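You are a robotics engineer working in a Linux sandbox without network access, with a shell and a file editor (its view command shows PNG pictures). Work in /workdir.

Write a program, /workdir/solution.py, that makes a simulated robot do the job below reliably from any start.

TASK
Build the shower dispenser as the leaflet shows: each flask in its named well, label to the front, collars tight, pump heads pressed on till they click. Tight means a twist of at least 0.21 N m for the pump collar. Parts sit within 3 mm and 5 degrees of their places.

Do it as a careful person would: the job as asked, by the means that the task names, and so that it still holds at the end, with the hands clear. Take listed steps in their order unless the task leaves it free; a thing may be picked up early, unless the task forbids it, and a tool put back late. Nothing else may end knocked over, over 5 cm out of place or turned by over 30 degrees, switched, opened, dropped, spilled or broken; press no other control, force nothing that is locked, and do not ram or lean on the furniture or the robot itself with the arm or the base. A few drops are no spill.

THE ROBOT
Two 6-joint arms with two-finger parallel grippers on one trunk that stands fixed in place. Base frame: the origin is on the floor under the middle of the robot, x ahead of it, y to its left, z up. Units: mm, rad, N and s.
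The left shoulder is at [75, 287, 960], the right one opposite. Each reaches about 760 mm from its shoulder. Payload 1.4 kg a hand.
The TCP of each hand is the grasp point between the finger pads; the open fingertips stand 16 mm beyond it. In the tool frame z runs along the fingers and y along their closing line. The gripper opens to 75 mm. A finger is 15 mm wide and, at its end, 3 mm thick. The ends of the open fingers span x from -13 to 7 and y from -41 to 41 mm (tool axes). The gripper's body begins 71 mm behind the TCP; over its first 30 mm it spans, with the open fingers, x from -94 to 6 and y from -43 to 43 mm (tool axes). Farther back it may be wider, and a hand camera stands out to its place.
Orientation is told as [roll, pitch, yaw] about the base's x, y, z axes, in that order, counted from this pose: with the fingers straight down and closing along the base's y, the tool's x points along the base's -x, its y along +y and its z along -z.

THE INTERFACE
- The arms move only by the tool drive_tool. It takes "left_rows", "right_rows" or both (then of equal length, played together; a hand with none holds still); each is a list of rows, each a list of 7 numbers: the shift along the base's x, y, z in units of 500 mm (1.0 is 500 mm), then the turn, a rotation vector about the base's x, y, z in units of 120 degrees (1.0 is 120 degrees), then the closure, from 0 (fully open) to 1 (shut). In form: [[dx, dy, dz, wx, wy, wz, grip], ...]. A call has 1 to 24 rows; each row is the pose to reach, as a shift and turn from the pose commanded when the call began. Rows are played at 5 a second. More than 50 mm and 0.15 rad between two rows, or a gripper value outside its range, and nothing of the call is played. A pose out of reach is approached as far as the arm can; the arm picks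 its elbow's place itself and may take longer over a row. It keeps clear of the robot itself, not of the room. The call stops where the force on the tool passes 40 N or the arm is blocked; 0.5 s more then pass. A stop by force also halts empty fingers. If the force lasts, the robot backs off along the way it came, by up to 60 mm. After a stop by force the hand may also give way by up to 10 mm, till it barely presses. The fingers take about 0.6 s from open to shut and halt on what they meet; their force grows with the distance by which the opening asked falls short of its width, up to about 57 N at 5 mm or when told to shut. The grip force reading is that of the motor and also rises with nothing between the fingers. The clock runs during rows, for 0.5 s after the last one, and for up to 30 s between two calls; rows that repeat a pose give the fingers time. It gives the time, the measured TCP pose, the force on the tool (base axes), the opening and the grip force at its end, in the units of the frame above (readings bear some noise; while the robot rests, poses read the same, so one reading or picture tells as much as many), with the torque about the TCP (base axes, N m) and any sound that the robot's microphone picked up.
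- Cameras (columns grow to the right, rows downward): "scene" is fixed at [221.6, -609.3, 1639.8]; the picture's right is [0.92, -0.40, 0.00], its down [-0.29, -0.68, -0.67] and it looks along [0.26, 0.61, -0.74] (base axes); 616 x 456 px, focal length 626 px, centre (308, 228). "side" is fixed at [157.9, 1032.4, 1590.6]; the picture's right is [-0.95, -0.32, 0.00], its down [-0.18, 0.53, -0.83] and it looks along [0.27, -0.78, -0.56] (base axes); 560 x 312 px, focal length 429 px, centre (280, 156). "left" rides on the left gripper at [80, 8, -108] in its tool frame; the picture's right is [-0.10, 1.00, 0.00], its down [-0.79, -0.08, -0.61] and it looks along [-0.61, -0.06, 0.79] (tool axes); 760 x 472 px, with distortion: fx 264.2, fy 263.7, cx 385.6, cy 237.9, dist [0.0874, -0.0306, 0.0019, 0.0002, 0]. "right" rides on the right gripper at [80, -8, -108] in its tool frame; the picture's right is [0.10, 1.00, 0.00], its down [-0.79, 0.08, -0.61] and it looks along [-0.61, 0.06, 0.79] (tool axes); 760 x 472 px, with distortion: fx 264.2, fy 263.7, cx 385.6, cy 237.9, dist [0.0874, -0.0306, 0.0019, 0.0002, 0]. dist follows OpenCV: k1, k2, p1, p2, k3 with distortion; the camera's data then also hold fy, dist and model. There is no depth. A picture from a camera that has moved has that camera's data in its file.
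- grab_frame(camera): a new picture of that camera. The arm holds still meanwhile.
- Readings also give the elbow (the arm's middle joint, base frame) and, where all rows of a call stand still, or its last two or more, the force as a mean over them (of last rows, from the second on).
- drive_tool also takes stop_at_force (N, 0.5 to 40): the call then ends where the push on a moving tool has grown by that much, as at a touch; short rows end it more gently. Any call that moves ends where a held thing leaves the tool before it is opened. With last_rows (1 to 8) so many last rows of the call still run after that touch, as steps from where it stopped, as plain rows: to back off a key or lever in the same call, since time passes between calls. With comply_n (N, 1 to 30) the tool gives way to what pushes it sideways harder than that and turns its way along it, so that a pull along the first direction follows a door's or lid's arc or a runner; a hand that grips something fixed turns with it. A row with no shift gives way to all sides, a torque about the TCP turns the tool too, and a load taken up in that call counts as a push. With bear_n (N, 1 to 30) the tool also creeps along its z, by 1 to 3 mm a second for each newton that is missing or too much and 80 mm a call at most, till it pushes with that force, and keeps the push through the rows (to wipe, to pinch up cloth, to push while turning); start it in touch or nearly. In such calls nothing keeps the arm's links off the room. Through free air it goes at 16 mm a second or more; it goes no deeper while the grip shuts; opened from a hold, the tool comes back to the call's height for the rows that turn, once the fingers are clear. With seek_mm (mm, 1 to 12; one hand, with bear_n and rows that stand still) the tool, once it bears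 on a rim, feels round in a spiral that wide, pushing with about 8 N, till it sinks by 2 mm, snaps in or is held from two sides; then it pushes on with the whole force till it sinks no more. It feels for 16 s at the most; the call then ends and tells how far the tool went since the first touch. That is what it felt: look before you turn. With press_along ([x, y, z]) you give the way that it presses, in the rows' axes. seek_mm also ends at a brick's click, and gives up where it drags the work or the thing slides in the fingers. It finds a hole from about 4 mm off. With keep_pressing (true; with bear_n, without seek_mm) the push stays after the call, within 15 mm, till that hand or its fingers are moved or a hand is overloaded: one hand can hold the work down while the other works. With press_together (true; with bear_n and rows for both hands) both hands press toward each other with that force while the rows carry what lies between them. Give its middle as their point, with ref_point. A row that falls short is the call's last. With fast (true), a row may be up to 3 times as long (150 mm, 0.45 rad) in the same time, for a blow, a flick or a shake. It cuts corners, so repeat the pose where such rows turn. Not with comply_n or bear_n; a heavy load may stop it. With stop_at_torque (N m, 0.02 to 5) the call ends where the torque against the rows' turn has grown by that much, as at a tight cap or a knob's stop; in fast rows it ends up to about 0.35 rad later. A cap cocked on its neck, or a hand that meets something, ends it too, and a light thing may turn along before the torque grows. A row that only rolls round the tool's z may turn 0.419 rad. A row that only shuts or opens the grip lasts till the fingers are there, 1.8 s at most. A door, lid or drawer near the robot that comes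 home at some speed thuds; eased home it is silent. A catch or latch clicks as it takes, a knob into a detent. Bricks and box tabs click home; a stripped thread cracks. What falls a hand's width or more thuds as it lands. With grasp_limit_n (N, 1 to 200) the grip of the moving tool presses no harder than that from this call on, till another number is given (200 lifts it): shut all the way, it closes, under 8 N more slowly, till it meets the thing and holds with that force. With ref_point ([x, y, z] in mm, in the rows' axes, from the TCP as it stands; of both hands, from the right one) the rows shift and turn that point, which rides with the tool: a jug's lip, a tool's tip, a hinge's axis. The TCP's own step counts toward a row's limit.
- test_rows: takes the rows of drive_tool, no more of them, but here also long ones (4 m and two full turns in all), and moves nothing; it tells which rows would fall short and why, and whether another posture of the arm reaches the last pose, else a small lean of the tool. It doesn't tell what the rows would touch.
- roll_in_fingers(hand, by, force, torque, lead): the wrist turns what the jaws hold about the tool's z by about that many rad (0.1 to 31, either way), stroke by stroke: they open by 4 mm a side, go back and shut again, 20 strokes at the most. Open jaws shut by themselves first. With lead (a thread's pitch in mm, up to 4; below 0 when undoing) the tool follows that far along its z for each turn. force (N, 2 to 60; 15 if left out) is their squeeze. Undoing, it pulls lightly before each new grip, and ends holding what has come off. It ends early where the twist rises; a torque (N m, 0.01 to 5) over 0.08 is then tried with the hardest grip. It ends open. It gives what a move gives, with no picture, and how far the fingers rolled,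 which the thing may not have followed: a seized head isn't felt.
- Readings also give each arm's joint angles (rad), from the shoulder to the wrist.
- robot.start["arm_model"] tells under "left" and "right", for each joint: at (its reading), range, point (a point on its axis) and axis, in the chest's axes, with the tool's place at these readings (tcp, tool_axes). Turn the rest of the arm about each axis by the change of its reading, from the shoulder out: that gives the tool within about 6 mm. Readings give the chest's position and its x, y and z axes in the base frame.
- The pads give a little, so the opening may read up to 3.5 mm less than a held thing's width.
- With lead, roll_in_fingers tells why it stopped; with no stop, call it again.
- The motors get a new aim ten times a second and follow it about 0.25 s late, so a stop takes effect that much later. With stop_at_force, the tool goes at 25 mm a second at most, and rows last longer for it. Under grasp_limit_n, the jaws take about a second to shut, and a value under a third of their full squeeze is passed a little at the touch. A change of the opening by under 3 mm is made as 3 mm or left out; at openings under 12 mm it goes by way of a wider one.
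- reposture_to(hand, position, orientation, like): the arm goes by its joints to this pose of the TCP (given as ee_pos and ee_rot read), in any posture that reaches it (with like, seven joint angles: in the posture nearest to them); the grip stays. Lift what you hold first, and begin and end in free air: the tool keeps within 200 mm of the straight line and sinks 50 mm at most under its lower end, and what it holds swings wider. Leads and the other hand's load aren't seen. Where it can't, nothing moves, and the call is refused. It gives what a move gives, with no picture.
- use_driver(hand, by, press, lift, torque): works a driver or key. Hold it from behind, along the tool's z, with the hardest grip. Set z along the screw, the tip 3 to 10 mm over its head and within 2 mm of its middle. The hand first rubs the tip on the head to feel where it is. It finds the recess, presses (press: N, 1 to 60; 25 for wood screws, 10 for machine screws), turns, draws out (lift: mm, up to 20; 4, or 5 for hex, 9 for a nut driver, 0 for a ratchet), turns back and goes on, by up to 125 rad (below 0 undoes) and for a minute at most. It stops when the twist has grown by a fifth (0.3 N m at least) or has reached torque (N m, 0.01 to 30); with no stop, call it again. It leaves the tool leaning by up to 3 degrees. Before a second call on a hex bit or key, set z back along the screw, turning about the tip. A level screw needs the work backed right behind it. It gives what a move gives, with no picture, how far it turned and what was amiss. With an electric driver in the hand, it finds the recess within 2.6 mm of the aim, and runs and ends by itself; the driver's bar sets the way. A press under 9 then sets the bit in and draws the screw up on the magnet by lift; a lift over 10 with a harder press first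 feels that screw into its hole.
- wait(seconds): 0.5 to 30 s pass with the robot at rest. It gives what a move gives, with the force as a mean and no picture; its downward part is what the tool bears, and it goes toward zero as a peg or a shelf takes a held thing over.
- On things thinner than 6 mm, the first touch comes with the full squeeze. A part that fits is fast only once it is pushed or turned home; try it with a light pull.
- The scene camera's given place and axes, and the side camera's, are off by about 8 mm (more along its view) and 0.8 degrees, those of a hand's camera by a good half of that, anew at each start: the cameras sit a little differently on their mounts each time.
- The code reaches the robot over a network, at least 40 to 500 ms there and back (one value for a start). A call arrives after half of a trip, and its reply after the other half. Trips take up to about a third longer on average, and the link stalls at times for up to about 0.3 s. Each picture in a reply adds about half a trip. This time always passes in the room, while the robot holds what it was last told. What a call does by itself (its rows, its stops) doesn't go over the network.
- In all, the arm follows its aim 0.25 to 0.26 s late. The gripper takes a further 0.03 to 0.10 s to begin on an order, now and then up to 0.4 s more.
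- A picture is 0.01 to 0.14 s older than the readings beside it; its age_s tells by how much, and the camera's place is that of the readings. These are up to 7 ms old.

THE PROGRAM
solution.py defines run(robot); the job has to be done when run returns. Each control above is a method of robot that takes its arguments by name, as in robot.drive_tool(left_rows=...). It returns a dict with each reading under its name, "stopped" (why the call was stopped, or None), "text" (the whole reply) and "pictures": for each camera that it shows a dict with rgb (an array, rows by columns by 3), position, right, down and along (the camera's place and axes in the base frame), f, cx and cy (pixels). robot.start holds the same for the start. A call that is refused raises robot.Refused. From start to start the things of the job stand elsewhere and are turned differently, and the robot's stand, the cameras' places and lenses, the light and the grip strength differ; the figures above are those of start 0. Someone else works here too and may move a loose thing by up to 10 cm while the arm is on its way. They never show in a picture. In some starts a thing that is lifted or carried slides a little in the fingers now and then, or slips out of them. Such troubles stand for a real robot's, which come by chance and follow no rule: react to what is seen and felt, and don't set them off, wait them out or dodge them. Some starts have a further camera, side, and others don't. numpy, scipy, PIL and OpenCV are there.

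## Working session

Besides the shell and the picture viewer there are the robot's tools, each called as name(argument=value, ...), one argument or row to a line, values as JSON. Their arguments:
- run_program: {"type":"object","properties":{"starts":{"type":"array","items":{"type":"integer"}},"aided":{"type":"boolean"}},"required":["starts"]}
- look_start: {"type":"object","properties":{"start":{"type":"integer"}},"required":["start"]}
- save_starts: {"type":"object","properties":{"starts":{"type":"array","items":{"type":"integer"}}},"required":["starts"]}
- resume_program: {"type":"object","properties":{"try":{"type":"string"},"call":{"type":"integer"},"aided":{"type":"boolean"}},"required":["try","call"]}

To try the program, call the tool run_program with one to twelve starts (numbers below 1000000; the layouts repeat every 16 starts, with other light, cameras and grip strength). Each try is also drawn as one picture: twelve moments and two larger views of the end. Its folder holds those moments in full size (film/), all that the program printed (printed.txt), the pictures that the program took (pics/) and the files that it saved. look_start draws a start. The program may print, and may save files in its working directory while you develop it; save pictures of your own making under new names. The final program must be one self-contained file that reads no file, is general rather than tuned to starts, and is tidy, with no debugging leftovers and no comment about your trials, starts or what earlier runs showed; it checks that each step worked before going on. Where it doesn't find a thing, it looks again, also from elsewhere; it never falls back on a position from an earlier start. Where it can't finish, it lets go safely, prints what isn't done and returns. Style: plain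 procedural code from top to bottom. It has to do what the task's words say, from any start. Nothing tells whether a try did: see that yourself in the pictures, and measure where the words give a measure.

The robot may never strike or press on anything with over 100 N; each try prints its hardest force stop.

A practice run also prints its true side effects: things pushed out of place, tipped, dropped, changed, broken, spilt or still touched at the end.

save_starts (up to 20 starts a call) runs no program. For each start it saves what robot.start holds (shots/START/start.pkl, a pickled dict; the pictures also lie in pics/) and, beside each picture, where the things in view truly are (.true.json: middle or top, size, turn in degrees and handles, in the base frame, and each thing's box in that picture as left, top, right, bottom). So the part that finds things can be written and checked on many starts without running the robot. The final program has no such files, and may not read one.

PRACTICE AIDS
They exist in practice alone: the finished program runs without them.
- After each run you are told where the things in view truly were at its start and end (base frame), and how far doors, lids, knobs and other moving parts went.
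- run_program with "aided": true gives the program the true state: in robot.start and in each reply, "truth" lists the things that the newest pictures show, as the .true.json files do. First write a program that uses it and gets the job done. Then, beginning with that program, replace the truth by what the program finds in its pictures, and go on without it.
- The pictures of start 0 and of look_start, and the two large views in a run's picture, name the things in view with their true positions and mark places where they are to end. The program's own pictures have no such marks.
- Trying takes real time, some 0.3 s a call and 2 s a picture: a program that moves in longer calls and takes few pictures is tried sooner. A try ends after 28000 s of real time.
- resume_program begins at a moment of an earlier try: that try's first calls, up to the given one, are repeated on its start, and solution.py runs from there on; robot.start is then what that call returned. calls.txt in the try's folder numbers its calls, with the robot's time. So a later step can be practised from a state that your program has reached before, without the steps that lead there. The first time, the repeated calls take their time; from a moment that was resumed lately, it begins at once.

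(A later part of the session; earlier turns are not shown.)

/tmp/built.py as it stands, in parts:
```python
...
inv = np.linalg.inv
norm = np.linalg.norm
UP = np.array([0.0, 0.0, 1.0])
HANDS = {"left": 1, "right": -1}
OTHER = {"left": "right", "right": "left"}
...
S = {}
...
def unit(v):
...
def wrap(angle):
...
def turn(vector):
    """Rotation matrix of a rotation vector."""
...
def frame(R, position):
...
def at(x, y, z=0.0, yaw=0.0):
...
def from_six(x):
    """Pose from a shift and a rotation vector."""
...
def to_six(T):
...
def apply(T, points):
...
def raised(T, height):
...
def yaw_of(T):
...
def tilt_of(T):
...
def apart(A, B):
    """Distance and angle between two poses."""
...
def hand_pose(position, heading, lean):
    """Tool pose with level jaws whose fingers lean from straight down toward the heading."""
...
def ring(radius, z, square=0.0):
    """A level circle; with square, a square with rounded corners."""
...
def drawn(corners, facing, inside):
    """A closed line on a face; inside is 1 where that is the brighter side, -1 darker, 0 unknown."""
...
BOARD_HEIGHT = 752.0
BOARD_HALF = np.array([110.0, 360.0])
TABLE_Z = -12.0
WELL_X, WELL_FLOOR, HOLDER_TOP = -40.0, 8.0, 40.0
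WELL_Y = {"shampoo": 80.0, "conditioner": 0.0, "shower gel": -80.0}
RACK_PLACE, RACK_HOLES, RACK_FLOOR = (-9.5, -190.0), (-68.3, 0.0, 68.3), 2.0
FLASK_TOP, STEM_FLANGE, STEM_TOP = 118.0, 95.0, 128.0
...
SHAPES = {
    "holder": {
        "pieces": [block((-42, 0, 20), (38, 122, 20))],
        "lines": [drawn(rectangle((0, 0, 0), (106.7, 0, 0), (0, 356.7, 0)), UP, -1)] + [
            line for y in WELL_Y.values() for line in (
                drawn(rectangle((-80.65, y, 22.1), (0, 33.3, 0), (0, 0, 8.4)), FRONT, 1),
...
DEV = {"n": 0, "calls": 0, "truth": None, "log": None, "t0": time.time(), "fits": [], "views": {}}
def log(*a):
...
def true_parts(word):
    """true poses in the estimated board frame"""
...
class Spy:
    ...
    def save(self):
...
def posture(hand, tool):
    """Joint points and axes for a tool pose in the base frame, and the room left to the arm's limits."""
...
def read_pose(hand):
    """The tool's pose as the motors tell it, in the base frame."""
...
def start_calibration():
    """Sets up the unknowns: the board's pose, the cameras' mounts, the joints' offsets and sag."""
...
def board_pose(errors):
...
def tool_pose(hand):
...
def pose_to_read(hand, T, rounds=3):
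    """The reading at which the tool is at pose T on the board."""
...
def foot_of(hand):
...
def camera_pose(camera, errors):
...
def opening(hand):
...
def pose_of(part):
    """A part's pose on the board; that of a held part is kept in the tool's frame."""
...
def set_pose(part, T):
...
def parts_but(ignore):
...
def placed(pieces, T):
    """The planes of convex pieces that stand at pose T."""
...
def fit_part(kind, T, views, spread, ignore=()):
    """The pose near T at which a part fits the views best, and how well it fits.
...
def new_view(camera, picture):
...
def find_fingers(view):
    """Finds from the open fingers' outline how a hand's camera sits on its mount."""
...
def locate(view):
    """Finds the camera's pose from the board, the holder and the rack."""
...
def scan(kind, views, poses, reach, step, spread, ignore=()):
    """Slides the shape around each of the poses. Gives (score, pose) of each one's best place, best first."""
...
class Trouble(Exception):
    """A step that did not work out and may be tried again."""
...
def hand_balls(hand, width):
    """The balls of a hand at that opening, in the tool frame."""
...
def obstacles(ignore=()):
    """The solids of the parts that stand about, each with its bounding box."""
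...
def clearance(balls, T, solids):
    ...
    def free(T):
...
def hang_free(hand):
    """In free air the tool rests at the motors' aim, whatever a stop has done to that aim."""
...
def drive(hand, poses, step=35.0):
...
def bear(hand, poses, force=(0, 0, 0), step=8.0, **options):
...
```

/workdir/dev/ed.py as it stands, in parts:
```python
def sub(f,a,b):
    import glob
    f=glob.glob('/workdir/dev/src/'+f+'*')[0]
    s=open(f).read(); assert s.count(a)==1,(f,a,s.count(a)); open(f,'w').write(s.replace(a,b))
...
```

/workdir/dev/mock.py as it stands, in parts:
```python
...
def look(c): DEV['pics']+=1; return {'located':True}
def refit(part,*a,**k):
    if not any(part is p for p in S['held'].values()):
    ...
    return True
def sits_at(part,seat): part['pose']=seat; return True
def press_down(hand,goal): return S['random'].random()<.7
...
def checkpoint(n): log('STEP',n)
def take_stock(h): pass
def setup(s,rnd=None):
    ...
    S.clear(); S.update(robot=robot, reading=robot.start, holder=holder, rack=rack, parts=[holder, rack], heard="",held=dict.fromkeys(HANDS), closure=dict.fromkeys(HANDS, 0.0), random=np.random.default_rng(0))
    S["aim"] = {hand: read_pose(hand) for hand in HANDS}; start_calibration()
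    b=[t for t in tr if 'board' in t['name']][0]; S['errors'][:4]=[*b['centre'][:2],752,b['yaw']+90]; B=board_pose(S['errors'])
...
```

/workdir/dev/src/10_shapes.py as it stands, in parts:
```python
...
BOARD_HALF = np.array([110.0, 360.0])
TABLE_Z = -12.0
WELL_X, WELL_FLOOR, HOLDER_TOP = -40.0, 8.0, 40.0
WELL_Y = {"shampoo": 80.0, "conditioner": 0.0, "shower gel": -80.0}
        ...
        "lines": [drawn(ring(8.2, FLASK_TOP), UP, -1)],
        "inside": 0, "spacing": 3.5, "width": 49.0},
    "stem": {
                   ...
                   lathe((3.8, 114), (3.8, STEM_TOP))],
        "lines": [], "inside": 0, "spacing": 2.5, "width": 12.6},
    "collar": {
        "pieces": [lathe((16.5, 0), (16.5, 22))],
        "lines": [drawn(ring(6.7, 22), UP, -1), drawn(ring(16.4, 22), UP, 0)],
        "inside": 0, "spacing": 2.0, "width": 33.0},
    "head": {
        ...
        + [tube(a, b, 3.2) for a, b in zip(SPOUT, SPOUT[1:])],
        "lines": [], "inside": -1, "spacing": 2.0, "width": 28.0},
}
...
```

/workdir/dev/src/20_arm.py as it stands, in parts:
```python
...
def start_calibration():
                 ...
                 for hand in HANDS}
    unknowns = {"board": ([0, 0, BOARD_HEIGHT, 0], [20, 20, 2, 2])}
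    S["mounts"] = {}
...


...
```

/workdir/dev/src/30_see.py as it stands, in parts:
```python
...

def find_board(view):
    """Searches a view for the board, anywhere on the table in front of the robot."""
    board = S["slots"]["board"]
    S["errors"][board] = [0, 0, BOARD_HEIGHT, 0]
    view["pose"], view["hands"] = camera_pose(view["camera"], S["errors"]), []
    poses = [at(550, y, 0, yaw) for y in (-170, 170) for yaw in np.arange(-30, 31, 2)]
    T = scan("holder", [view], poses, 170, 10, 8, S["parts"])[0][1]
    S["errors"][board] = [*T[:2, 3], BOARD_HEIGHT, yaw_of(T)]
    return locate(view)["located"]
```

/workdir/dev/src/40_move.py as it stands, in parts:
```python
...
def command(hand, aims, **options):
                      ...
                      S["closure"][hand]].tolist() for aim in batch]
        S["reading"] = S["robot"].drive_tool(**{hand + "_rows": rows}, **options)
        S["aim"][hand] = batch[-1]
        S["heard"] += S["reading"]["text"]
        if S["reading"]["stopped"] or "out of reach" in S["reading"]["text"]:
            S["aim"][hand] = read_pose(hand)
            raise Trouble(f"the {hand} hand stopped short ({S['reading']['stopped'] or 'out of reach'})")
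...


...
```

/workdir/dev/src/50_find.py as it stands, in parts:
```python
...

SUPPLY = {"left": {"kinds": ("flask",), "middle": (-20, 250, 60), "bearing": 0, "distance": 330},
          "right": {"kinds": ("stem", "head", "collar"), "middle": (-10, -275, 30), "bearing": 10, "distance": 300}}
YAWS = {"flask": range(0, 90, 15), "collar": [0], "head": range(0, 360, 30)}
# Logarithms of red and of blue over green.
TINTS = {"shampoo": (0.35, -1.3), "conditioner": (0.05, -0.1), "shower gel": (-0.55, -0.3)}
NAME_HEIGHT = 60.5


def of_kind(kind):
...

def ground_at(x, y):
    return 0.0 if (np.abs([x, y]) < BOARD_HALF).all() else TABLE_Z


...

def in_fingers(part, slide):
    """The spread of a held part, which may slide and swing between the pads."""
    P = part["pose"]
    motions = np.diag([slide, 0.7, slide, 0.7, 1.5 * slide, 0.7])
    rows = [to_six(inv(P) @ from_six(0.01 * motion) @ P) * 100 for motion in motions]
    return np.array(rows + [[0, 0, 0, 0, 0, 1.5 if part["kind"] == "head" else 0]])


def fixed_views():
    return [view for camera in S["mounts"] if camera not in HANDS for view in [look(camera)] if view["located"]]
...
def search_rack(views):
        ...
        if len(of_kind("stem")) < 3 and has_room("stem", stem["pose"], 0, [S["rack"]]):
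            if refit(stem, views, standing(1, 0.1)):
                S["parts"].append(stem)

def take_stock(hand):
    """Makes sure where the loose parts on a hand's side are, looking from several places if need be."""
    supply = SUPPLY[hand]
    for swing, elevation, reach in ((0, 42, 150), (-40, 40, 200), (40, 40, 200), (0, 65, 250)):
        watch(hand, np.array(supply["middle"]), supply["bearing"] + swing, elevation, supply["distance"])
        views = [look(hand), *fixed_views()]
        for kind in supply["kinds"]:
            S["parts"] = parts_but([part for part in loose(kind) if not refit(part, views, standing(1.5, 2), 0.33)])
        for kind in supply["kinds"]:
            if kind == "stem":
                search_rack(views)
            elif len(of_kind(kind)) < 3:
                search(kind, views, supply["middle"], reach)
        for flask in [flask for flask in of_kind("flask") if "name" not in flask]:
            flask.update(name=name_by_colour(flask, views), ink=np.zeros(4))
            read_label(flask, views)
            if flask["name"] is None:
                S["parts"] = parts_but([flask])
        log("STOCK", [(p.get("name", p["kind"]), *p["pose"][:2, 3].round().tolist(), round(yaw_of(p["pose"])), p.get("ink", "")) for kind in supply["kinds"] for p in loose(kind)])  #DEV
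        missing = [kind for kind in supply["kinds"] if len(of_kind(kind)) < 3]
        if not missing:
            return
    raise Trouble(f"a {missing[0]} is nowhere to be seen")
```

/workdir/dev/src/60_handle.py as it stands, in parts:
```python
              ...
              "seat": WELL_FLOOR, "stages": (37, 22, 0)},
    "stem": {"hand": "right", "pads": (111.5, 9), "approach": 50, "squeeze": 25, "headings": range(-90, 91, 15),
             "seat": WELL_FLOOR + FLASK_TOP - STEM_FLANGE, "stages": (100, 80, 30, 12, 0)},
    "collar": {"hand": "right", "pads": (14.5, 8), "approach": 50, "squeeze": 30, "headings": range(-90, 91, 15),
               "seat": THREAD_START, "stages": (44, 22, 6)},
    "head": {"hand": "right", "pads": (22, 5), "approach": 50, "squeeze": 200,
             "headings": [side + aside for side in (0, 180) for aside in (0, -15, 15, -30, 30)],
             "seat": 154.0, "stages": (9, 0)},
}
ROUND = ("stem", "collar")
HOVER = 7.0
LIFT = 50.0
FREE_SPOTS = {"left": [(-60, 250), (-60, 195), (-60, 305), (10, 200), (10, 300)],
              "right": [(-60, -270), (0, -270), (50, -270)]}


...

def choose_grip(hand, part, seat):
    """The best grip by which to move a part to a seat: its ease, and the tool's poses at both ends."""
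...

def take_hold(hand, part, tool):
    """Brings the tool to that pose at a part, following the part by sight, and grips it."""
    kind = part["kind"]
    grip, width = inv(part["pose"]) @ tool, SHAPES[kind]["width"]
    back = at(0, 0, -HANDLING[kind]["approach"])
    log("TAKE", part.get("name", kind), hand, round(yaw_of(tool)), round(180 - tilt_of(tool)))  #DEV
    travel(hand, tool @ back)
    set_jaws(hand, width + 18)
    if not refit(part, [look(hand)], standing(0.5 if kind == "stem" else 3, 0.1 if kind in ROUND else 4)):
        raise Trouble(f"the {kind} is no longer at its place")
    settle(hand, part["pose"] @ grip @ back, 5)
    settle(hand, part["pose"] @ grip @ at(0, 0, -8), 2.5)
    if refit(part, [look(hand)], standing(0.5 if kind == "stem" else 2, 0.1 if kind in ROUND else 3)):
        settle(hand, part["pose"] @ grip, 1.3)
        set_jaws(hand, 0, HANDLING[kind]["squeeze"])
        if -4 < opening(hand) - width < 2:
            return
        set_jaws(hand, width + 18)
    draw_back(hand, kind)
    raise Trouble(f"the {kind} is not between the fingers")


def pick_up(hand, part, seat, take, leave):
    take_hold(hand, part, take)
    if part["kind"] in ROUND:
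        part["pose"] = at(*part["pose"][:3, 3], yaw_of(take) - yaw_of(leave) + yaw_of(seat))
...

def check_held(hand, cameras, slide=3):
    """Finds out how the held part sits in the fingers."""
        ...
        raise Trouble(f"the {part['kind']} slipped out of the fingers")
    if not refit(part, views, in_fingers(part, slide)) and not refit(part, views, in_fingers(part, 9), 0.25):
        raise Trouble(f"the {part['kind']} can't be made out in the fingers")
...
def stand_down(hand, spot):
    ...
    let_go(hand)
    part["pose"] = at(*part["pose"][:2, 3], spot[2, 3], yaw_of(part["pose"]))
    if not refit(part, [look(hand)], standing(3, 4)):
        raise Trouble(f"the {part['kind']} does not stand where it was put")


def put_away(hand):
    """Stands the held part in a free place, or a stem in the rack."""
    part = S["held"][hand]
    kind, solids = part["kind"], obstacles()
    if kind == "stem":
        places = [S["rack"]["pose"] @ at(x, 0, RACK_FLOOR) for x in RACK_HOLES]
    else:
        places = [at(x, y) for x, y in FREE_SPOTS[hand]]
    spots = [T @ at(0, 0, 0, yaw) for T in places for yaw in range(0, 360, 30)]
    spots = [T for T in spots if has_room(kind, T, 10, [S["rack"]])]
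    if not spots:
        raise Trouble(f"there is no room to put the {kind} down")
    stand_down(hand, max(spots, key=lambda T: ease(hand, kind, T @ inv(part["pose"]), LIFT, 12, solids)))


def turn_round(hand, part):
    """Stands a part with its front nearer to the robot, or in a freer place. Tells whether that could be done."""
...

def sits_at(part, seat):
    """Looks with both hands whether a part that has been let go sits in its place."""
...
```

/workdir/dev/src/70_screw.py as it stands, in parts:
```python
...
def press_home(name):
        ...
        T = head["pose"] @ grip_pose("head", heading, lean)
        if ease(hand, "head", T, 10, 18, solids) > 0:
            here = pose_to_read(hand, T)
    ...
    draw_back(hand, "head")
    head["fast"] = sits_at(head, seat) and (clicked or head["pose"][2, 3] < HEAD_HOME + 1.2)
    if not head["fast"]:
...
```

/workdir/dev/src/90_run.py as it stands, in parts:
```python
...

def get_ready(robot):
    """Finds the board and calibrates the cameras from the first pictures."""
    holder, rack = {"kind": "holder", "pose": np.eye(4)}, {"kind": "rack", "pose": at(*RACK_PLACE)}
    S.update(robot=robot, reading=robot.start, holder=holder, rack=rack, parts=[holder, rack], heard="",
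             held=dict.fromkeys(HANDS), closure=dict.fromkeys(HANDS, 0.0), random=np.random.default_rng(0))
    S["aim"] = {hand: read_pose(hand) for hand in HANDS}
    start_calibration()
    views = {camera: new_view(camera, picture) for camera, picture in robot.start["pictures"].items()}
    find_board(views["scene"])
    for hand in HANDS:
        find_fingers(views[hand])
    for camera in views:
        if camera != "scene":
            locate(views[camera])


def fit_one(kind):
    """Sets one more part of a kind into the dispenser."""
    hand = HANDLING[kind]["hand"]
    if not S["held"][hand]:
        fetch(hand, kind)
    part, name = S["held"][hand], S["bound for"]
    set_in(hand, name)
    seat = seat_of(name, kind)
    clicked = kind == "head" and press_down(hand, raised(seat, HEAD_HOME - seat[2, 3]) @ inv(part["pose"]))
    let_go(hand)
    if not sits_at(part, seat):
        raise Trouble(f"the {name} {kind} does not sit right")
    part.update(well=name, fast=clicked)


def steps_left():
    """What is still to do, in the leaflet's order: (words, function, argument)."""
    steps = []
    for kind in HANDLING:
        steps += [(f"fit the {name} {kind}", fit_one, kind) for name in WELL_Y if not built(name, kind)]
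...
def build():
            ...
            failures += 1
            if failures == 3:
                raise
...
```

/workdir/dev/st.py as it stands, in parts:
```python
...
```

```bash
cd /workdir/dev; rm -rf src_old2; cp -r src src_old2
cat > /tmp/e.py <<'EOF'
import sys; sys.path.insert(0,'/workdir/dev')
from ed import *
# shapes
sub('10','''"spacing": 3.5, "width": 49.0}''','''"spacing": 3.5, "width": 49.0, "height": FLASK_TOP}''')
sub('10','''"spacing": 2.5, "width": 12.6}''','''"spacing": 2.5, "width": 12.6, "height": STEM_TOP}''')
sub('10','''"spacing": 2.0, "width": 33.0}''','''"spacing": 2.0, "width": 33.0, "height": 22.0}''')
sub('10','''"spacing": 2.0, "width": 28.0}''','''"spacing": 2.0, "width": 28.0, "height": 29.0}''')
sub('10','''drawn(ring(16.4, 22), UP, 0)],''','''drawn(ring(16.4, 22), UP, 0),
                  drawn(ring(13.5, 0), -UP, 0), drawn(ring(16.4, 0), -UP, 0)],''')
sub('20','''([0, 0, BOARD_HEIGHT, 0], [20, 20, 2, 2])''','''([TABLE_MIDDLE, 0, BOARD_HEIGHT, 0], [20, 20, 2, 2])''')
sub('10','''TABLE_Z = -12.0
''','''TABLE_MIDDLE, TABLE_Z = 550.0, -12.0
''')
redef('30','find_board','''
def find_board(view):
    """Searches a view for the board, anywhere on the table in front of the robot. Tells whether it is there."""
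    board, before = S["slots"]["board"], (S["errors"].copy(), S["doubt"].copy())
    view["pose"] = camera_pose(view["camera"], S["errors"])
    poses = [at(0, y, 0, yaw) for y in (-170, 170) for yaw in np.arange(-30, 31, 2)]
    T = board_pose(S["errors"]) @ scan("holder", [view], poses, 170, 10, 8, S["parts"])[0][1]
    S["errors"][board] = [*T[:3, 3], yaw_of(T)]
    if not locate(view)["located"]:
        S["errors"], S["doubt"] = before
    return view["located"]
''')
sub('40','''        S["reading"] = S["robot"].drive_tool(**{hand + "_rows": rows}, **options)
''','''        try:
            S["reading"] = S["robot"].drive_tool(**{hand + "_rows": rows}, **options)
        except S["robot"].Refused as refusal:
            raise Trouble(f"a move was refused ({refusal})") from refusal
''')
redef('20','askew','''
def bearing_to(hand, point):
    """The heading in which an arm reaches out to a point."""
    out = point - foot_of(hand)
    return np.degrees(np.arctan2(out[1], out[0]))


def askew(hand, T):
    return wrap(yaw_of(T) - bearing_to(hand, T[:3, 3]))
''')
# finding
sub('50','''SUPPLY = {"left": {"kinds": ("flask",), "middle": (-20, 250, 60), "bearing": 0, "distance": 330},
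          "right": {"kinds": ("stem", "head", "collar"), "middle": (-10, -275, 30), "bearing": 10, "distance": 300}}
YAWS = {"flask": range(0, 90, 15), "collar": [0], "head": range(0, 360, 30)}
''','''SUPPLY = {"left": {"kinds": ("flask",), "middle": (-20, 250, 60), "bearing": 0, "distance": 330},
          "right": {"kinds": ("stem", "head", "collar"), "middle": (-10, -275, 30), "bearing": 10, "distance": 300}}
# The ways in which a part can rest on a level: its tilt, and the yaws at which it looks different.
RESTS = {"flask": {0: range(0, 90, 15), 90: range(0, 360, 15)},
         "stem": {84.4: range(0, 360, 12), 105.3: range(0, 360, 12)},
         "collar": {0: [0], 180: [0], 90: range(0, 360, 30)},
         "head": {0: range(0, 360, 30)}}
''')
redef('50','ground_at','''
def middle_of(kind, T):
    return apply(T, UP * SHAPES[kind]["height"] / 2)


def ground_at(x, y):
    """The height of the rack, the holder, the board or the table at a place."""
    for part in S["rack"], S["holder"]:
        if (placed(SHAPES[part["kind"]]["pieces"], part["pose"])[0] @ [x, y, 20, 1] < 0).all():
            return HOLDER_TOP
    return 0.0 if (np.abs([x, y]) < BOARD_HALF).all() else TABLE_Z


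def at_rest(kind, x, y, yaw, tilt=0.0):
    """The pose of a part that rests with its middle over a place."""
    T = frame(turn([0, 0, yaw]) @ turn([0, tilt, 0]), [0, 0, 0])
    lowest = min(apply(T, one["points"])[:, 2].min() for one in SHAPES[kind]["pieces"])
    return at(*[x, y] - middle_of(kind, T)[:2], ground_at(x, y) - lowest) @ T
''')
redef('50','standing','''
def spread_about(P, sizes):
    """The spread of a part at pose P that shifts along and turns about the axes in which P is given."""
    return np.array([to_six(inv(P) @ from_six(0.01 * motion) @ P) * 100 for motion in np.diag(sizes)])


def resting(part, shift, yaw):
    """The spread of a part that rests on a known level."""
    kind, T = part["kind"], part["pose"]
    if kind in ROUND and abs(T[2, 2]) > 0.9:
        yaw = 0.1
    return spread_about(at(*-middle_of(kind, T)) @ T, [shift, shift, 0.1, 0.1, 0.1, yaw])
''')
redef('50','in_fingers','''
def in_fingers(part, slide):
    """The spread of a held part, which may slide and swing between the pads."""
    return np.vstack([spread_about(part["pose"], [slide, 0.7, slide, 0.7, 1.5 * slide, 0.7]),
                      [0, 0, 0, 0, 0, 1.5 if part["kind"] == "head" else 0]])
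''')
redef('50','fixed_views','''
def look_over(hand, point, bearing, elevation, distance):
    """Views of a place from a hand's camera and from the fixed cameras."""
    watch(hand, np.array(point), bearing, elevation, distance)
    cameras = [hand] + [camera for camera in S["mounts"] if camera not in HANDS]
    return [view for view in map(look, cameras) if view["located"] or view["camera"] == hand]
''')
redef('50','search','''
def search(kind, views, centre, reach, tilts):
    """Likely poses of parts that aren't known yet within reach of a place: (how likely, pose), best first."""
    line = np.arange(25 - reach, reach, 50)
    poses = [at_rest(kind, x, y, yaw, tilt) for x in centre[0] + line for y in centre[1] + line
             for tilt in tilts for yaw in RESTS[kind][tilt]]
    tried, fits = [], []
    for score, T in scan(kind, views, poses, 27, 3, 4):
        fresh = all(apart(T, other)[0] > 10 or T[:3, 2] @ other[:3, 2] < 0.5 for other in tried)
        if len(tried) < 14 and fresh and has_room(kind, T, -5):
            tried.append(T)
            guess = {"kind": kind, "pose": at_rest(kind, *middle_of(kind, T)[:2], yaw_of(T), tilt_of(T))}
            DEV["quiet"] = reach > 25  #DEV
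            T, match = fit_part(kind, guess["pose"], views, resting(guess, 4, 15))
            DEV["quiet"] = False  #DEV
            fits.append(((score + match) / 2, T))
    fits.sort(key=lambda result: -result[0])
    log("search", kind, [(*middle_of(kind, T).round().tolist(), round(float(yaw_of(T))), round(float(tilt_of(T))), round(float(m), 2)) for m, T in fits[:5]])  #DEV
    return fits


def add_part(kind, T, views):
    """Takes note of a part, unless another one is known there. A flask is named and its label looked for."""
    part = {"kind": kind, "pose": T}
    if len(of_kind(kind)) == 3 or not has_room(kind, T, -3):
        return
    if kind == "flask":
        part.update(name=name_by_colour(part, views), ink=np.zeros(4))
        read_label(part, views)
    if kind != "flask" or part["name"]:
        S["parts"].append(part)


def forget(part):
    S["last seen"][part["kind"]] = middle_of(part["kind"], pose_of(part))[:2]
    S["parts"] = parts_but([part])
''')
sub('50','''refit(stem, views, standing(1, 0.1))''','''refit(stem, views, resting(stem, 1, 0))''')
redef('50','take_stock','''
def take_stock(hand):
    """Finds the parts that stand ready on a hand's side, looking from further sides while anything is unclear."""
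    supply = SUPPLY[hand]
    for swing in (0, -50, 50):
        views = look_over(hand, supply["middle"], supply["bearing"] + swing, 42, supply["distance"])
        for kind in supply["kinds"]:
            for part in loose(kind):
                refit(part, views, resting(part, 1.5, 2))
            if kind == "stem":
                search_rack(views)
            elif len(of_kind(kind)) < 3:
                for likely, T in search(kind, views, supply["middle"], 150, [0]):
                    if likely > 0.36:
                        add_part(kind, T, views)
        log("STOCK", [(p.get("name", p["kind"]), *p["pose"][:2, 3].round().tolist(), round(yaw_of(p["pose"])), p.get("ink", "")) for kind in supply["kinds"] for p in loose(kind)])  #DEV
        if all(len(of_kind(kind)) == 3 and all(map(front_known, of_kind(kind))) for kind in supply["kinds"]):
            return


def check_stock(hand):
    """Forgets the parts on a hand's side that are no longer where they were."""
    supply = SUPPLY[hand]
    views = look_over(hand, supply["middle"], supply["bearing"], 42, supply["distance"])
    for part in [part for kind in supply["kinds"] for part in loose(kind)]:
        if HANDS[hand] * part["pose"][1, 3] > 150 and not refit(part, views, resting(part, 1.5, 2), 0.33):
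            forget(part)
    if hand == "right":
        search_rack(views)


def nearer_hand(point):
    return min(HANDS, key=lambda hand: norm(point - foot_of(hand)))


def inspect(kind, point):
    """Looks closely from two sides whether a part rests at a place, and which way up."""
    hand, views = nearer_hand(point), []
    for swing in (-30, 30):
        watch(hand, point, bearing_to(hand, point) + swing, 50, 180)
        views.append(look(hand))
    for likely, T in search(kind, views, point, 25, RESTS[kind])[:1]:
        if likely > 0.33:
            add_part(kind, T, views)


def find_again(kind):
    """Searches for a part that has gone missing: round the place where it was last seen, then all along the board."""
    count, inspected = len(of_kind(kind)), []
    last = S["last seen"].get(kind, np.zeros(2))
    places = sorted([last] + [np.array([0, y]) for y in (-300, -100, 100, 300)], key=lambda place: norm(place - last))
    for swing, place in itertools.product((0, 45), places):
        point = np.r_[place, 20.0]
        hand = nearer_hand(point)
        views = look_over(hand, point, bearing_to(hand, point) - swing * HANDS[hand], 52, 320)
        for likely, T in search(kind, views, point, 175, RESTS[kind])[:3]:
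            spot = middle_of(kind, T)
            if likely > 0.3 and all(norm(spot - other) > 20 for other in inspected):
                inspected.append(spot)
                inspect(kind, spot)
                if len(of_kind(kind)) > count:
                    return
    raise Trouble(f"a {kind} is nowhere to be seen")
''')
sub('50','''NAME_HEIGHT = 60.5
''','''NAME_HEIGHT = 60.5
ROUND = ("stem", "collar")
''')
sub('60','''ROUND = ("stem", "collar")
''','')
s=open('/workdir/dev/src/60_handle.py').read().replace('"headings": range(-90, 91, 15)','"headings": range(0, 360, 15)'); open('/workdir/dev/src/60_handle.py','w').write(s)
sub('60','"stages": (44, 22, 6)','"stages": (44, 16, 4)')
sub('60','"stages": (9, 0)','"stages": (11, 0)')
sub('60','''              "right": [(-60, -270), (0, -270), (50, -270)]}
''','''              "right": [(-85, -258), (-55, -265), (0, -260), (55, -260)]}
# Where to try next, along and across the hand's heading, if a part does not go in.
NUDGES = [(0, 0), (-1, 0), (-1, 2), (-1, -2), (-3, 0), (1.5, 0), (-1, 3.5), (-1, -3.5)]
''')
redef('60','ease','''
def grips_for(kind, leans, grip=grip_pose):
    """Rows of grips. A part that is taken by one grip of a row can be left by any other of that row."""
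    rows = [[grip(kind, heading, lean) for heading in HANDLING[kind]["headings"]] for lean in leans]
    return rows if kind in ROUND else [[one] for row in rows for one in row]


def pinch_pose(kind, heading, lean):
    """A grip of the fingertips on a part's middle, which leaves room to turn it over."""
    return hand_pose(UP * SHAPES[kind]["height"] / 2, heading, lean) @ at(-2.5, 0, -10.5)


GRIPS = {kind: grips_for(kind, range(20, 71, 5)) for kind in HANDLING}
TURNING_GRIPS = {"flask": grips_for("flask", range(80, 141, 15)), "stem": grips_for("stem", range(80, 281, 20)),
                 "collar": grips_for("collar", [way + lean for way in range(0, 360, 90) for lean in (25, 50, 55)],
                                     pinch_pose),
                 "head": []}


def ease(hand, kind, T, lift, spare, solids):
    """How comfortably the hand, open by spare mm more than the part, comes to T and lifts from there."""
    if T[2, 2] > -0.3 or abs(T[2, 1]) > 0.3:
        return -np.inf
    approach = HANDLING[kind]["approach"]
    poses = [raised(T, lift), T, T @ at(0, 0, -approach), T @ at(0, 0, -approach / 2)]
    room = 99.0
    for pose in poses[:3]:
        room = min(room, posture(hand, pose_to_read(hand, pose, 1))[2])
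        if room < 5:
            return -np.inf
    balls = hand_balls(hand, SHAPES[kind]["width"] + spare)
    clear = min(clearance(balls, pose, solids) for pose in poses)
    strain = abs(askew(hand, T)) / 30 + (180 - tilt_of(T)) / 20 + 20 * abs(T[2, 1])
    return min(room, 40) / 4 + min(clear, 12) - strain if clear > 2.5 else -np.inf
''')
redef('60','choose_grip','''
def best_grips(hand, part, T, grips, lift=LIFT, spare=18):
    """For each row of grips on a part at pose T: the greatest ease, and the tool's pose that has it."""
    solids = obstacles([part])
    table = np.array([[ease(hand, part["kind"], T @ grip, lift, spare, solids) for grip in row] for row in grips])
    return table.max(1), [T @ row[k] for row, k in zip(grips, table.argmax(1))]


def seat_grips(hand, part, seat):
    return best_grips(hand, part, seat, GRIPS[part["kind"]], HANDLING[part["kind"]]["stages"][0] + HOVER, 12)


def free_spots(hand, part):
    """The poses in which a hand could put a part down."""
    kind = part["kind"]
    spots = [at_rest(kind, x, y, yaw, tilt) for x, y in FREE_SPOTS[hand] for tilt, yaws in RESTS[kind].items()
             for yaw in (range(0, 360, 30) if len(yaws) > 1 else yaws)]
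    if kind == "flask":
        spots += [T @ at(0, 0, 0, roll) for T in spots if tilt_of(T) > 45 for roll in (90, 180, 270)]
    return [T for T in spots if has_room(kind, T, 12, [part])]


def plan_turn(hand, part, seat):
    """The first of the fewest moves after which a part can be gripped for its seat: (spot, take, leave) or None."""
    grips, spots = GRIPS[part["kind"]] + TURNING_GRIPS[part["kind"]], free_spots(hand, part)
    taking, takes = best_grips(hand, part, part["pose"], grips)
    if not spots or taking.max() == -np.inf:
        return None
    eases, tools = zip(*[best_grips(hand, part, spot, grips) for spot in spots])
    holding = np.r_[seat_grips(hand, part, seat)[0], np.full(len(TURNING_GRIPS[part["kind"]]), -np.inf)]
    for _ in range(4):
        leaving = np.array(eases) + (eases + holding).max(1, keepdims=True)
        spot, row = np.unravel_index((taking + leaving).argmax(), leaving.shape)
        if taking[row] + leaving[spot, row] > -np.inf:
            log("TURN", hand, part["kind"], _ + 1, yaw_of(part["pose"]), tilt_of(part["pose"]), "to", spots[spot][:3, 3], yaw_of(spots[spot]), tilt_of(spots[spot]))  #DEV
            return spots[spot], takes[row], tools[spot][row]
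        holding = leaving.max(0)
    return None
''')
redef('60','take_hold','''
def take_hold(hand, part, tool):
    """Brings the tool to that pose at a part, following the part by sight, and grips it."""
    kind = part["kind"]
    grip, width = inv(part["pose"]) @ tool, SHAPES[kind]["width"]
    back = at(0, 0, -HANDLING[kind]["approach"])
    shift, least = (0.5, 0.2) if kind == "stem" and tilt_of(part["pose"]) < 10 else (2.5, 0.28)
    log("TAKE", part.get("name", kind), hand, round(yaw_of(tool)), round(180 - tilt_of(tool)))  #DEV
    travel(hand, tool @ back)
    set_jaws(hand, width + 18)
    if not refit(part, [look(hand)], resting(part, shift, 4), least):
        if "well" not in part:
            forget(part)
        raise Trouble(f"the {kind} is no longer at its place")
    settle(hand, part["pose"] @ grip @ back, 5)
    settle(hand, part["pose"] @ grip @ at(0, 0, -8), 2.5)
    if refit(part, [look(hand)], resting(part, shift, 3), least):
        settle(hand, part["pose"] @ grip, 1.3)
        set_jaws(hand, 0, HANDLING[kind]["squeeze"])
        if -4 < opening(hand) - width < 2:
            return
        set_jaws(hand, width + 18)
    draw_back(hand, kind)
    raise Trouble(f"the {kind} is not between the fingers")
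''')
redef('60','pick_up','''
def pick_up(hand, part, goal, take, leave):
    """Grips and lifts a part. A round part's frame is spun so that the tool is at leave when the part is at its goal."""
    spin = inv(part["pose"]) @ take @ inv(leave) @ goal
    take_hold(hand, part, take)
    S["held"][hand] = part
    set_pose(part, part["pose"] @ spin)
    bear(hand, [raised(tool_pose(hand), LIFT)])
''')
redef('60','check_held','''
def check_held(hand, cameras):
    """Finds out how the held part sits in the fingers. Gives the views."""
    part, views = S["held"][hand], [look(camera) for camera in cameras]
    if not refit(part, views, in_fingers(part, 3)) and not refit(part, views, in_fingers(part, 9), 0.25):
        raise Trouble(f"the {part['kind']} can't be made out in the fingers")
    return views
''')
sub('60','''    part["pose"] = at(*part["pose"][:2, 3], spot[2, 3], yaw_of(part["pose"]))
    if not refit(part, [look(hand)], standing(3, 4)):
''','''    part["pose"] = spot
    if not refit(part, [look(hand)], resting(part, 4, 5), 0.28):
        forget(part)
''')
redef('60','put_away','''
def put_away(hand):
    """Puts the held part down in a free place, or a stem into the rack."""
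    part = S["held"][hand]
    kind, solids, spots = part["kind"], obstacles(), free_spots(hand, part)
    if kind == "stem":
        holes = [S["rack"]["pose"] @ at(x, 0, RACK_FLOOR) for x in RACK_HOLES]
        spots += [T for T in holes if has_room(kind, T, 10, [S["rack"]])]
    if kind in ROUND:
        spots = [T @ at(0, 0, 0, spin) for T in spots for spin in range(0, 360, 15)]
    if not spots:
        raise Trouble(f"there is no room to put the {kind} down")
    stand_down(hand, max(spots, key=lambda T: ease(hand, kind, T @ inv(part["pose"]), LIFT, 12, solids) - tilt_of(T)))
''')
redef('60','turn_round','''
def turn_round(hand, part, seat):
    """Puts a part down again so that it comes nearer to a grip for its seat. Tells whether that could be done."""
    plan = plan_turn(hand, part, seat)
    if plan:
        pick_up(hand, part, *plan)
        stand_down(hand, plan[0])
    for swing in (0, -55, 55):
        if plan and not front_known(part):
            watch(hand, middle_of("flask", part["pose"]), swing, 30, 200)
            refit(part, [look(hand)], resting(part, 1.5, 2))
    return bool(plan)
''')
redef('60','fetch','''
def fetch(kind):
    """Picks up a loose part in a grip by which it can be set in, and notes the well that it is bound for."""
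    own = HANDLING[kind]["hand"]
    names = [name for name in sorted(WELL_Y, key=lambda name: HANDS[own] * WELL_Y[name]) if not built(name, kind)]
    S["bound for"] = None
    while len(of_kind(kind)) < 3:
        find_again(kind)
    pairs = [(name, [part for part in loose(kind) if part.get("name", name) == name])
             for name in (names if kind == "flask" else names[:1])]
    for _ in range(7):
        for hand, (name, parts) in itertools.product((own, OTHER[own]), pairs):
            seat, options = seat_of(name, kind), []
            for part in filter(front_known, parts):
                taking, takes = best_grips(hand, part, part["pose"], GRIPS[kind])
                leaving, leaves = seat_grips(hand, part, seat)
                options += zip(taking + leaving, [part] * len(takes), takes, leaves)
            score, part, take, leave = max(options, key=lambda option: option[0], default=[-np.inf] * 4)
            log("grip", hand, name, kind, score)  #DEV
            if score > -np.inf:
                S["bound for"] = name
                pick_up(hand, part, seat, take, leave)
                return
        if not any(turn_round(hand, part, seat_of(name, kind))
                   for hand in (own, OTHER[own]) for name, parts in pairs for part in parts):
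            break
    raise Trouble(f"no {kind} can be gripped so that it goes in")
''')
redef('60','set_in','''
def seen_aside(name, view):
    """How far to the side of its reckoned place a camera sees the stem in a well."""
    seat, across = seat_of(name, "stem"), unit(np.cross(UP, view["pose"][:3, 2]))
    T, match = fit_part("stem", seat, [view], [2, 2, 2, 0.1, 0.1, 0.1], [built(name, "stem")])
    return across * np.clip(across @ (T - seat)[:3, 3], -3, 3) * (match > 0.22)


def set_in(hand, name):
    """Carries the held part over its well, lines it up by sight from two sides and lowers it till it rests."""
    part, cameras = S["held"][hand], [hand, OTHER[hand]]
    kind, stages = part["kind"], HANDLING[part["kind"]]["stages"]
    seat, hover = seat_of(name, kind), stages[0] + HOVER

    def tool_at(height):
        return raised(seat, height) @ inv(part["pose"])

    stand_by(hand, kind, seat, tool_at(0))
    for _ in range(3):
        travel(hand, tool_at(hover))
        views = check_held(hand, cameras)
        if max(apart(tool_pose(hand), tool_at(hover))) < 5:
            break
    if kind != "flask":
        refit(built(name, "flask"), views, [1, 1, 0.3, 0.2, 0.2, 1.5])
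    aside = seen_aside(name, views[0]) if built(name, "stem") else np.zeros(3)
    heading, left = turn([0, 0, yaw_of(tool_at(0))]), hover
    for nudge in NUDGES:
        seat = at(*aside + heading[:, :2] @ nudge) @ seat_of(name, kind)
        start = min([height for height in stages if height > left + 3], default=stages[0])
        settle(hand, tool_at(start), 1.3)
        left = lower(hand, seat, [height for height in stages if height < start])
        if left > stages[-1] + 2.5 or kind == "head":
            check_held(hand, cameras)
            left = pose_of(part)[2, 3] - seat[2, 3]
        log("LEFT", left, aside, [t for t in true_parts(kind) if abs(t[0][1] - seat[1, 3]) < 40])  #DEV
        # A collar may rest on the stem's step; it drops over that as soon as it is free.
        if left < stages[-1] + 3.8:
            return
        bear(hand, [raised(tool_pose(hand), 5)])
    drive(hand, [tool_at(hover)], 8)
    raise Trouble(f"the {kind} does not go in")
''')
redef('60','sits_at','''
def sits_at(hand, part, seat):
    """Looks with both hands whether a part that has been let go sits in its place."""
    kind = part["kind"]
    part["pose"] = raised(seat, min(part["pose"][2, 3] - seat[2, 3], 2))
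    yaw = 0.1 if kind in ROUND else 2
    if not refit(part, [look("left"), look("right")], [1, 1, 4, 1, 1, yaw]):
        point = middle_of(kind, seat)
        watch(hand, point, bearing_to(hand, point), 25, 180)
        if not refit(part, [look("left"), look("right")], [3, 3, 6, 7, 7, 3 * yaw], 0.24):
            return False
    deviation = inv(seat) @ part["pose"]
    log("SITS", kind, to_six(deviation), [t for t in true_parts(kind) if abs(t[0][1] - seat[1, 3]) < 40])  #DEV
    return (norm(middle_of(kind, deviation)[:2]) < 5 and deviation[2, 3] < (8 if kind == "collar" else 3.5)
            and tilt_of(deviation) < 6 and (kind != "flask" or abs(yaw_of(deviation)) < 5 and front_known(part)))
''')
sub('70','''    head["fast"] = sits_at(head, seat) and (clicked or head["pose"][2, 3] < HEAD_HOME + 1.2)''','''    head["fast"] = sits_at(hand, head, seat) and (clicked or head["pose"][2, 3] < HEAD_HOME + 1.2)''')
sub('70','''solids) > 0:''','''solids) > -np.inf:''')
redef('90','get_ready','''
def get_ready(robot):
    """Finds the board and calibrates the cameras."""
    holder, rack = {"kind": "holder", "pose": np.eye(4)}, {"kind": "rack", "pose": at(*RACK_PLACE)}
    S.clear()
    S.update({"robot": robot, "reading": robot.start, "holder": holder, "rack": rack, "parts": [holder, rack],
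              "held": dict.fromkeys(HANDS), "closure": dict.fromkeys(HANDS, 0.0), "heard": "", "last seen": {},
              "random": np.random.default_rng(0)})
    S["aim"] = {hand: read_pose(hand) for hand in HANDS}
    start_calibration()
    pictures = robot.start["pictures"]
    cameras = [camera for camera in ("scene", "side", "left", "right") if camera in pictures]
    for _ in range(2):
        views = [new_view(camera, pictures[camera]) for camera in cameras]
        for view in views[-2:]:
            find_fingers(view)
        if any(find_board(view) for view in views):
            for view in views:
                if not view.get("located"):
                    locate(view)
            return
        for hand in HANDS:
            park(hand)
        pictures = {camera: robot.grab_frame(camera=camera)["pictures"][camera] for camera in cameras}
    raise Trouble("the kit board is nowhere to be seen")
''')
redef('90','fit_one','''
def fit_one(kind):
    """Sets one more part of a kind into the dispenser."""
    if not any(S["held"].values()):
        fetch(kind)
    hand = "left" if S["held"]["left"] else "right"
    part, name = S["held"][hand], S["bound for"]
    set_in(hand, name)
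    seat = seat_of(name, kind)
    clicked = kind == "head" and press_down(hand, raised(seat, HEAD_HOME - seat[2, 3]) @ inv(part["pose"]))
    if kind == "head" and not clicked:
        check_held(hand, [hand, OTHER[hand]])
        if pose_of(part)[2, 3] > seat[2, 3] + 1:
            raise Trouble("the head does not go onto the stem")
    let_go(hand)
    if not sits_at(hand, part, seat):
        raise Trouble(f"the {name} {kind} does not sit right")
    part.update(well=name, fast=clicked and abs(yaw_of(part["pose"])) < 5.5)
''')
redef('90','recover','''
def free_hands(keep):
    """Opens the jaws that hold nothing of their own, and puts a held part down unless it is to be kept."""
    S["reading"] = S["robot"].wait(seconds=1)
    for hand in filter(has_lost, HANDS):
        log("LOST", S["held"][hand]["kind"], true_parts(S["held"][hand]["kind"]))  #DEV
        forget(S["held"][hand])
        S["held"][hand] = None
    for hand in HANDS:
        if S["held"][hand] and not keep:
            put_away(hand)
        elif not S["held"][hand] and S["closure"][hand] == 1:
            bear(hand, [tool_pose(hand)], step=12)
            set_jaws(hand, opening(hand) + 15)
            hang_free(hand)


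def recover(failures):
    """After a step has failed: frees the hands and finds out whether the loose parts are still in their places."""
    free_hands(keep=S["bound for"] and failures % 2)
    if not any(S["held"].values()):
        check_stock("right" if all(built(name, "flask") for name in WELL_Y) else "left")
''')
sub('90','failures == 3','failures == 6')
redef('90','run','''
def finish():
    """Lets go of everything and takes the hands away."""
    for step, argument in (free_hands, False), (park, "left"), (park, "right"):
        try:
            step(argument)
        except Trouble as trouble:
            print(f"While clearing up, {trouble}.")


def run(robot):
    robot = Spy(robot)  #DEV
    try:
        get_ready(robot)
        for hand in HANDS:
            take_stock(hand)
        build()
        print("The dispenser is built.")
    except Trouble as trouble:
        print(f"Stopped, as {trouble}. Not done: " + "; ".join(words for words, _, _ in steps_left()) + ".")
    finally:  #DEV
        robot.save()  #DEV
    finish()
    checkpoint("end")  #DEV
''')
EOF
python /tmp/e.py; python - <<'EOF'
s=open('/workdir/dev/mock.py').read()
a=s.index('def refit'); b=s.index('def sits_at')
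s=s[:a]+'def refit(part,*a,**k): return True\ndef seen_aside(n,v): return np.zeros(3)\ndef check_stock(h): pass\n'+s[b:]
s=s.replace('def sits_at(part,seat)','def sits_at(hand,part,seat)').replace('S["aim"] = {hand','S["last seen"]={}; S["aim"] = {hand')
open('/workdir/dev/mock.py','w').write(s)
EOF
(python mock.py 0 1 2 3 4 5 6 7 16 17 18 19 & python mock.py 8 9 10 11 12 13 14 15 20 21 22 23; wait) | sed 's/ 14 calls//; s/pics [0-9]* sim [0-9]*//' | tr '\n' ';'
```

```text
0 ok 313  cpu 10 turns 0 troubles 0;8 ok 309  cpu 11 turns 0 troubles 0;1 ok 309  cpu 10 turns 0 troubles 0;9 ok 324  cpu 16 turns 1 troubles 0;2 ok 308  cpu 10 turns 0 troubles 0;10 ok 310  cpu 10 turns 0 troubles 0;3 ok 308  cpu 10 turns 0 troubles 0;11 ok 305  cpu 10 turns 0 troubles 0;4 ok 327  cpu 14 turns 1 troubles 0;12 ok 309  cpu 11 turns 0 troubles 0;5 ok 309  cpu 11 turns 0 troubles 0;13 ok 323  cpu 17 turns 1 troubles 0;6 ok 309  cpu 12 turns 0 troubles 0;14 ok 335  cpu 16 turns 1 troubles 0;7 ok 323  cpu 17 turns 1 troubles 0;15 ok 308  cpu 11 turns 0 troubles 0;16 ok 313  cpu 11 turns 0 troubles 0;17 ok 323  cpu 15 turns 1 troubles 0;20 ok 337  cpu 21 turns 2 troubles 0;18 ok 312  cpu 11 turns 0 troubles 0;21 ok 327  cpu 16 turns 1 troubles 0;19 ok 308  cpu 11 turns 0 troubles 0;22 ok 320  cpu 16 turns 1 troubles 0;23 ok 327  cpu 16 turns 1 troubles 0;
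```

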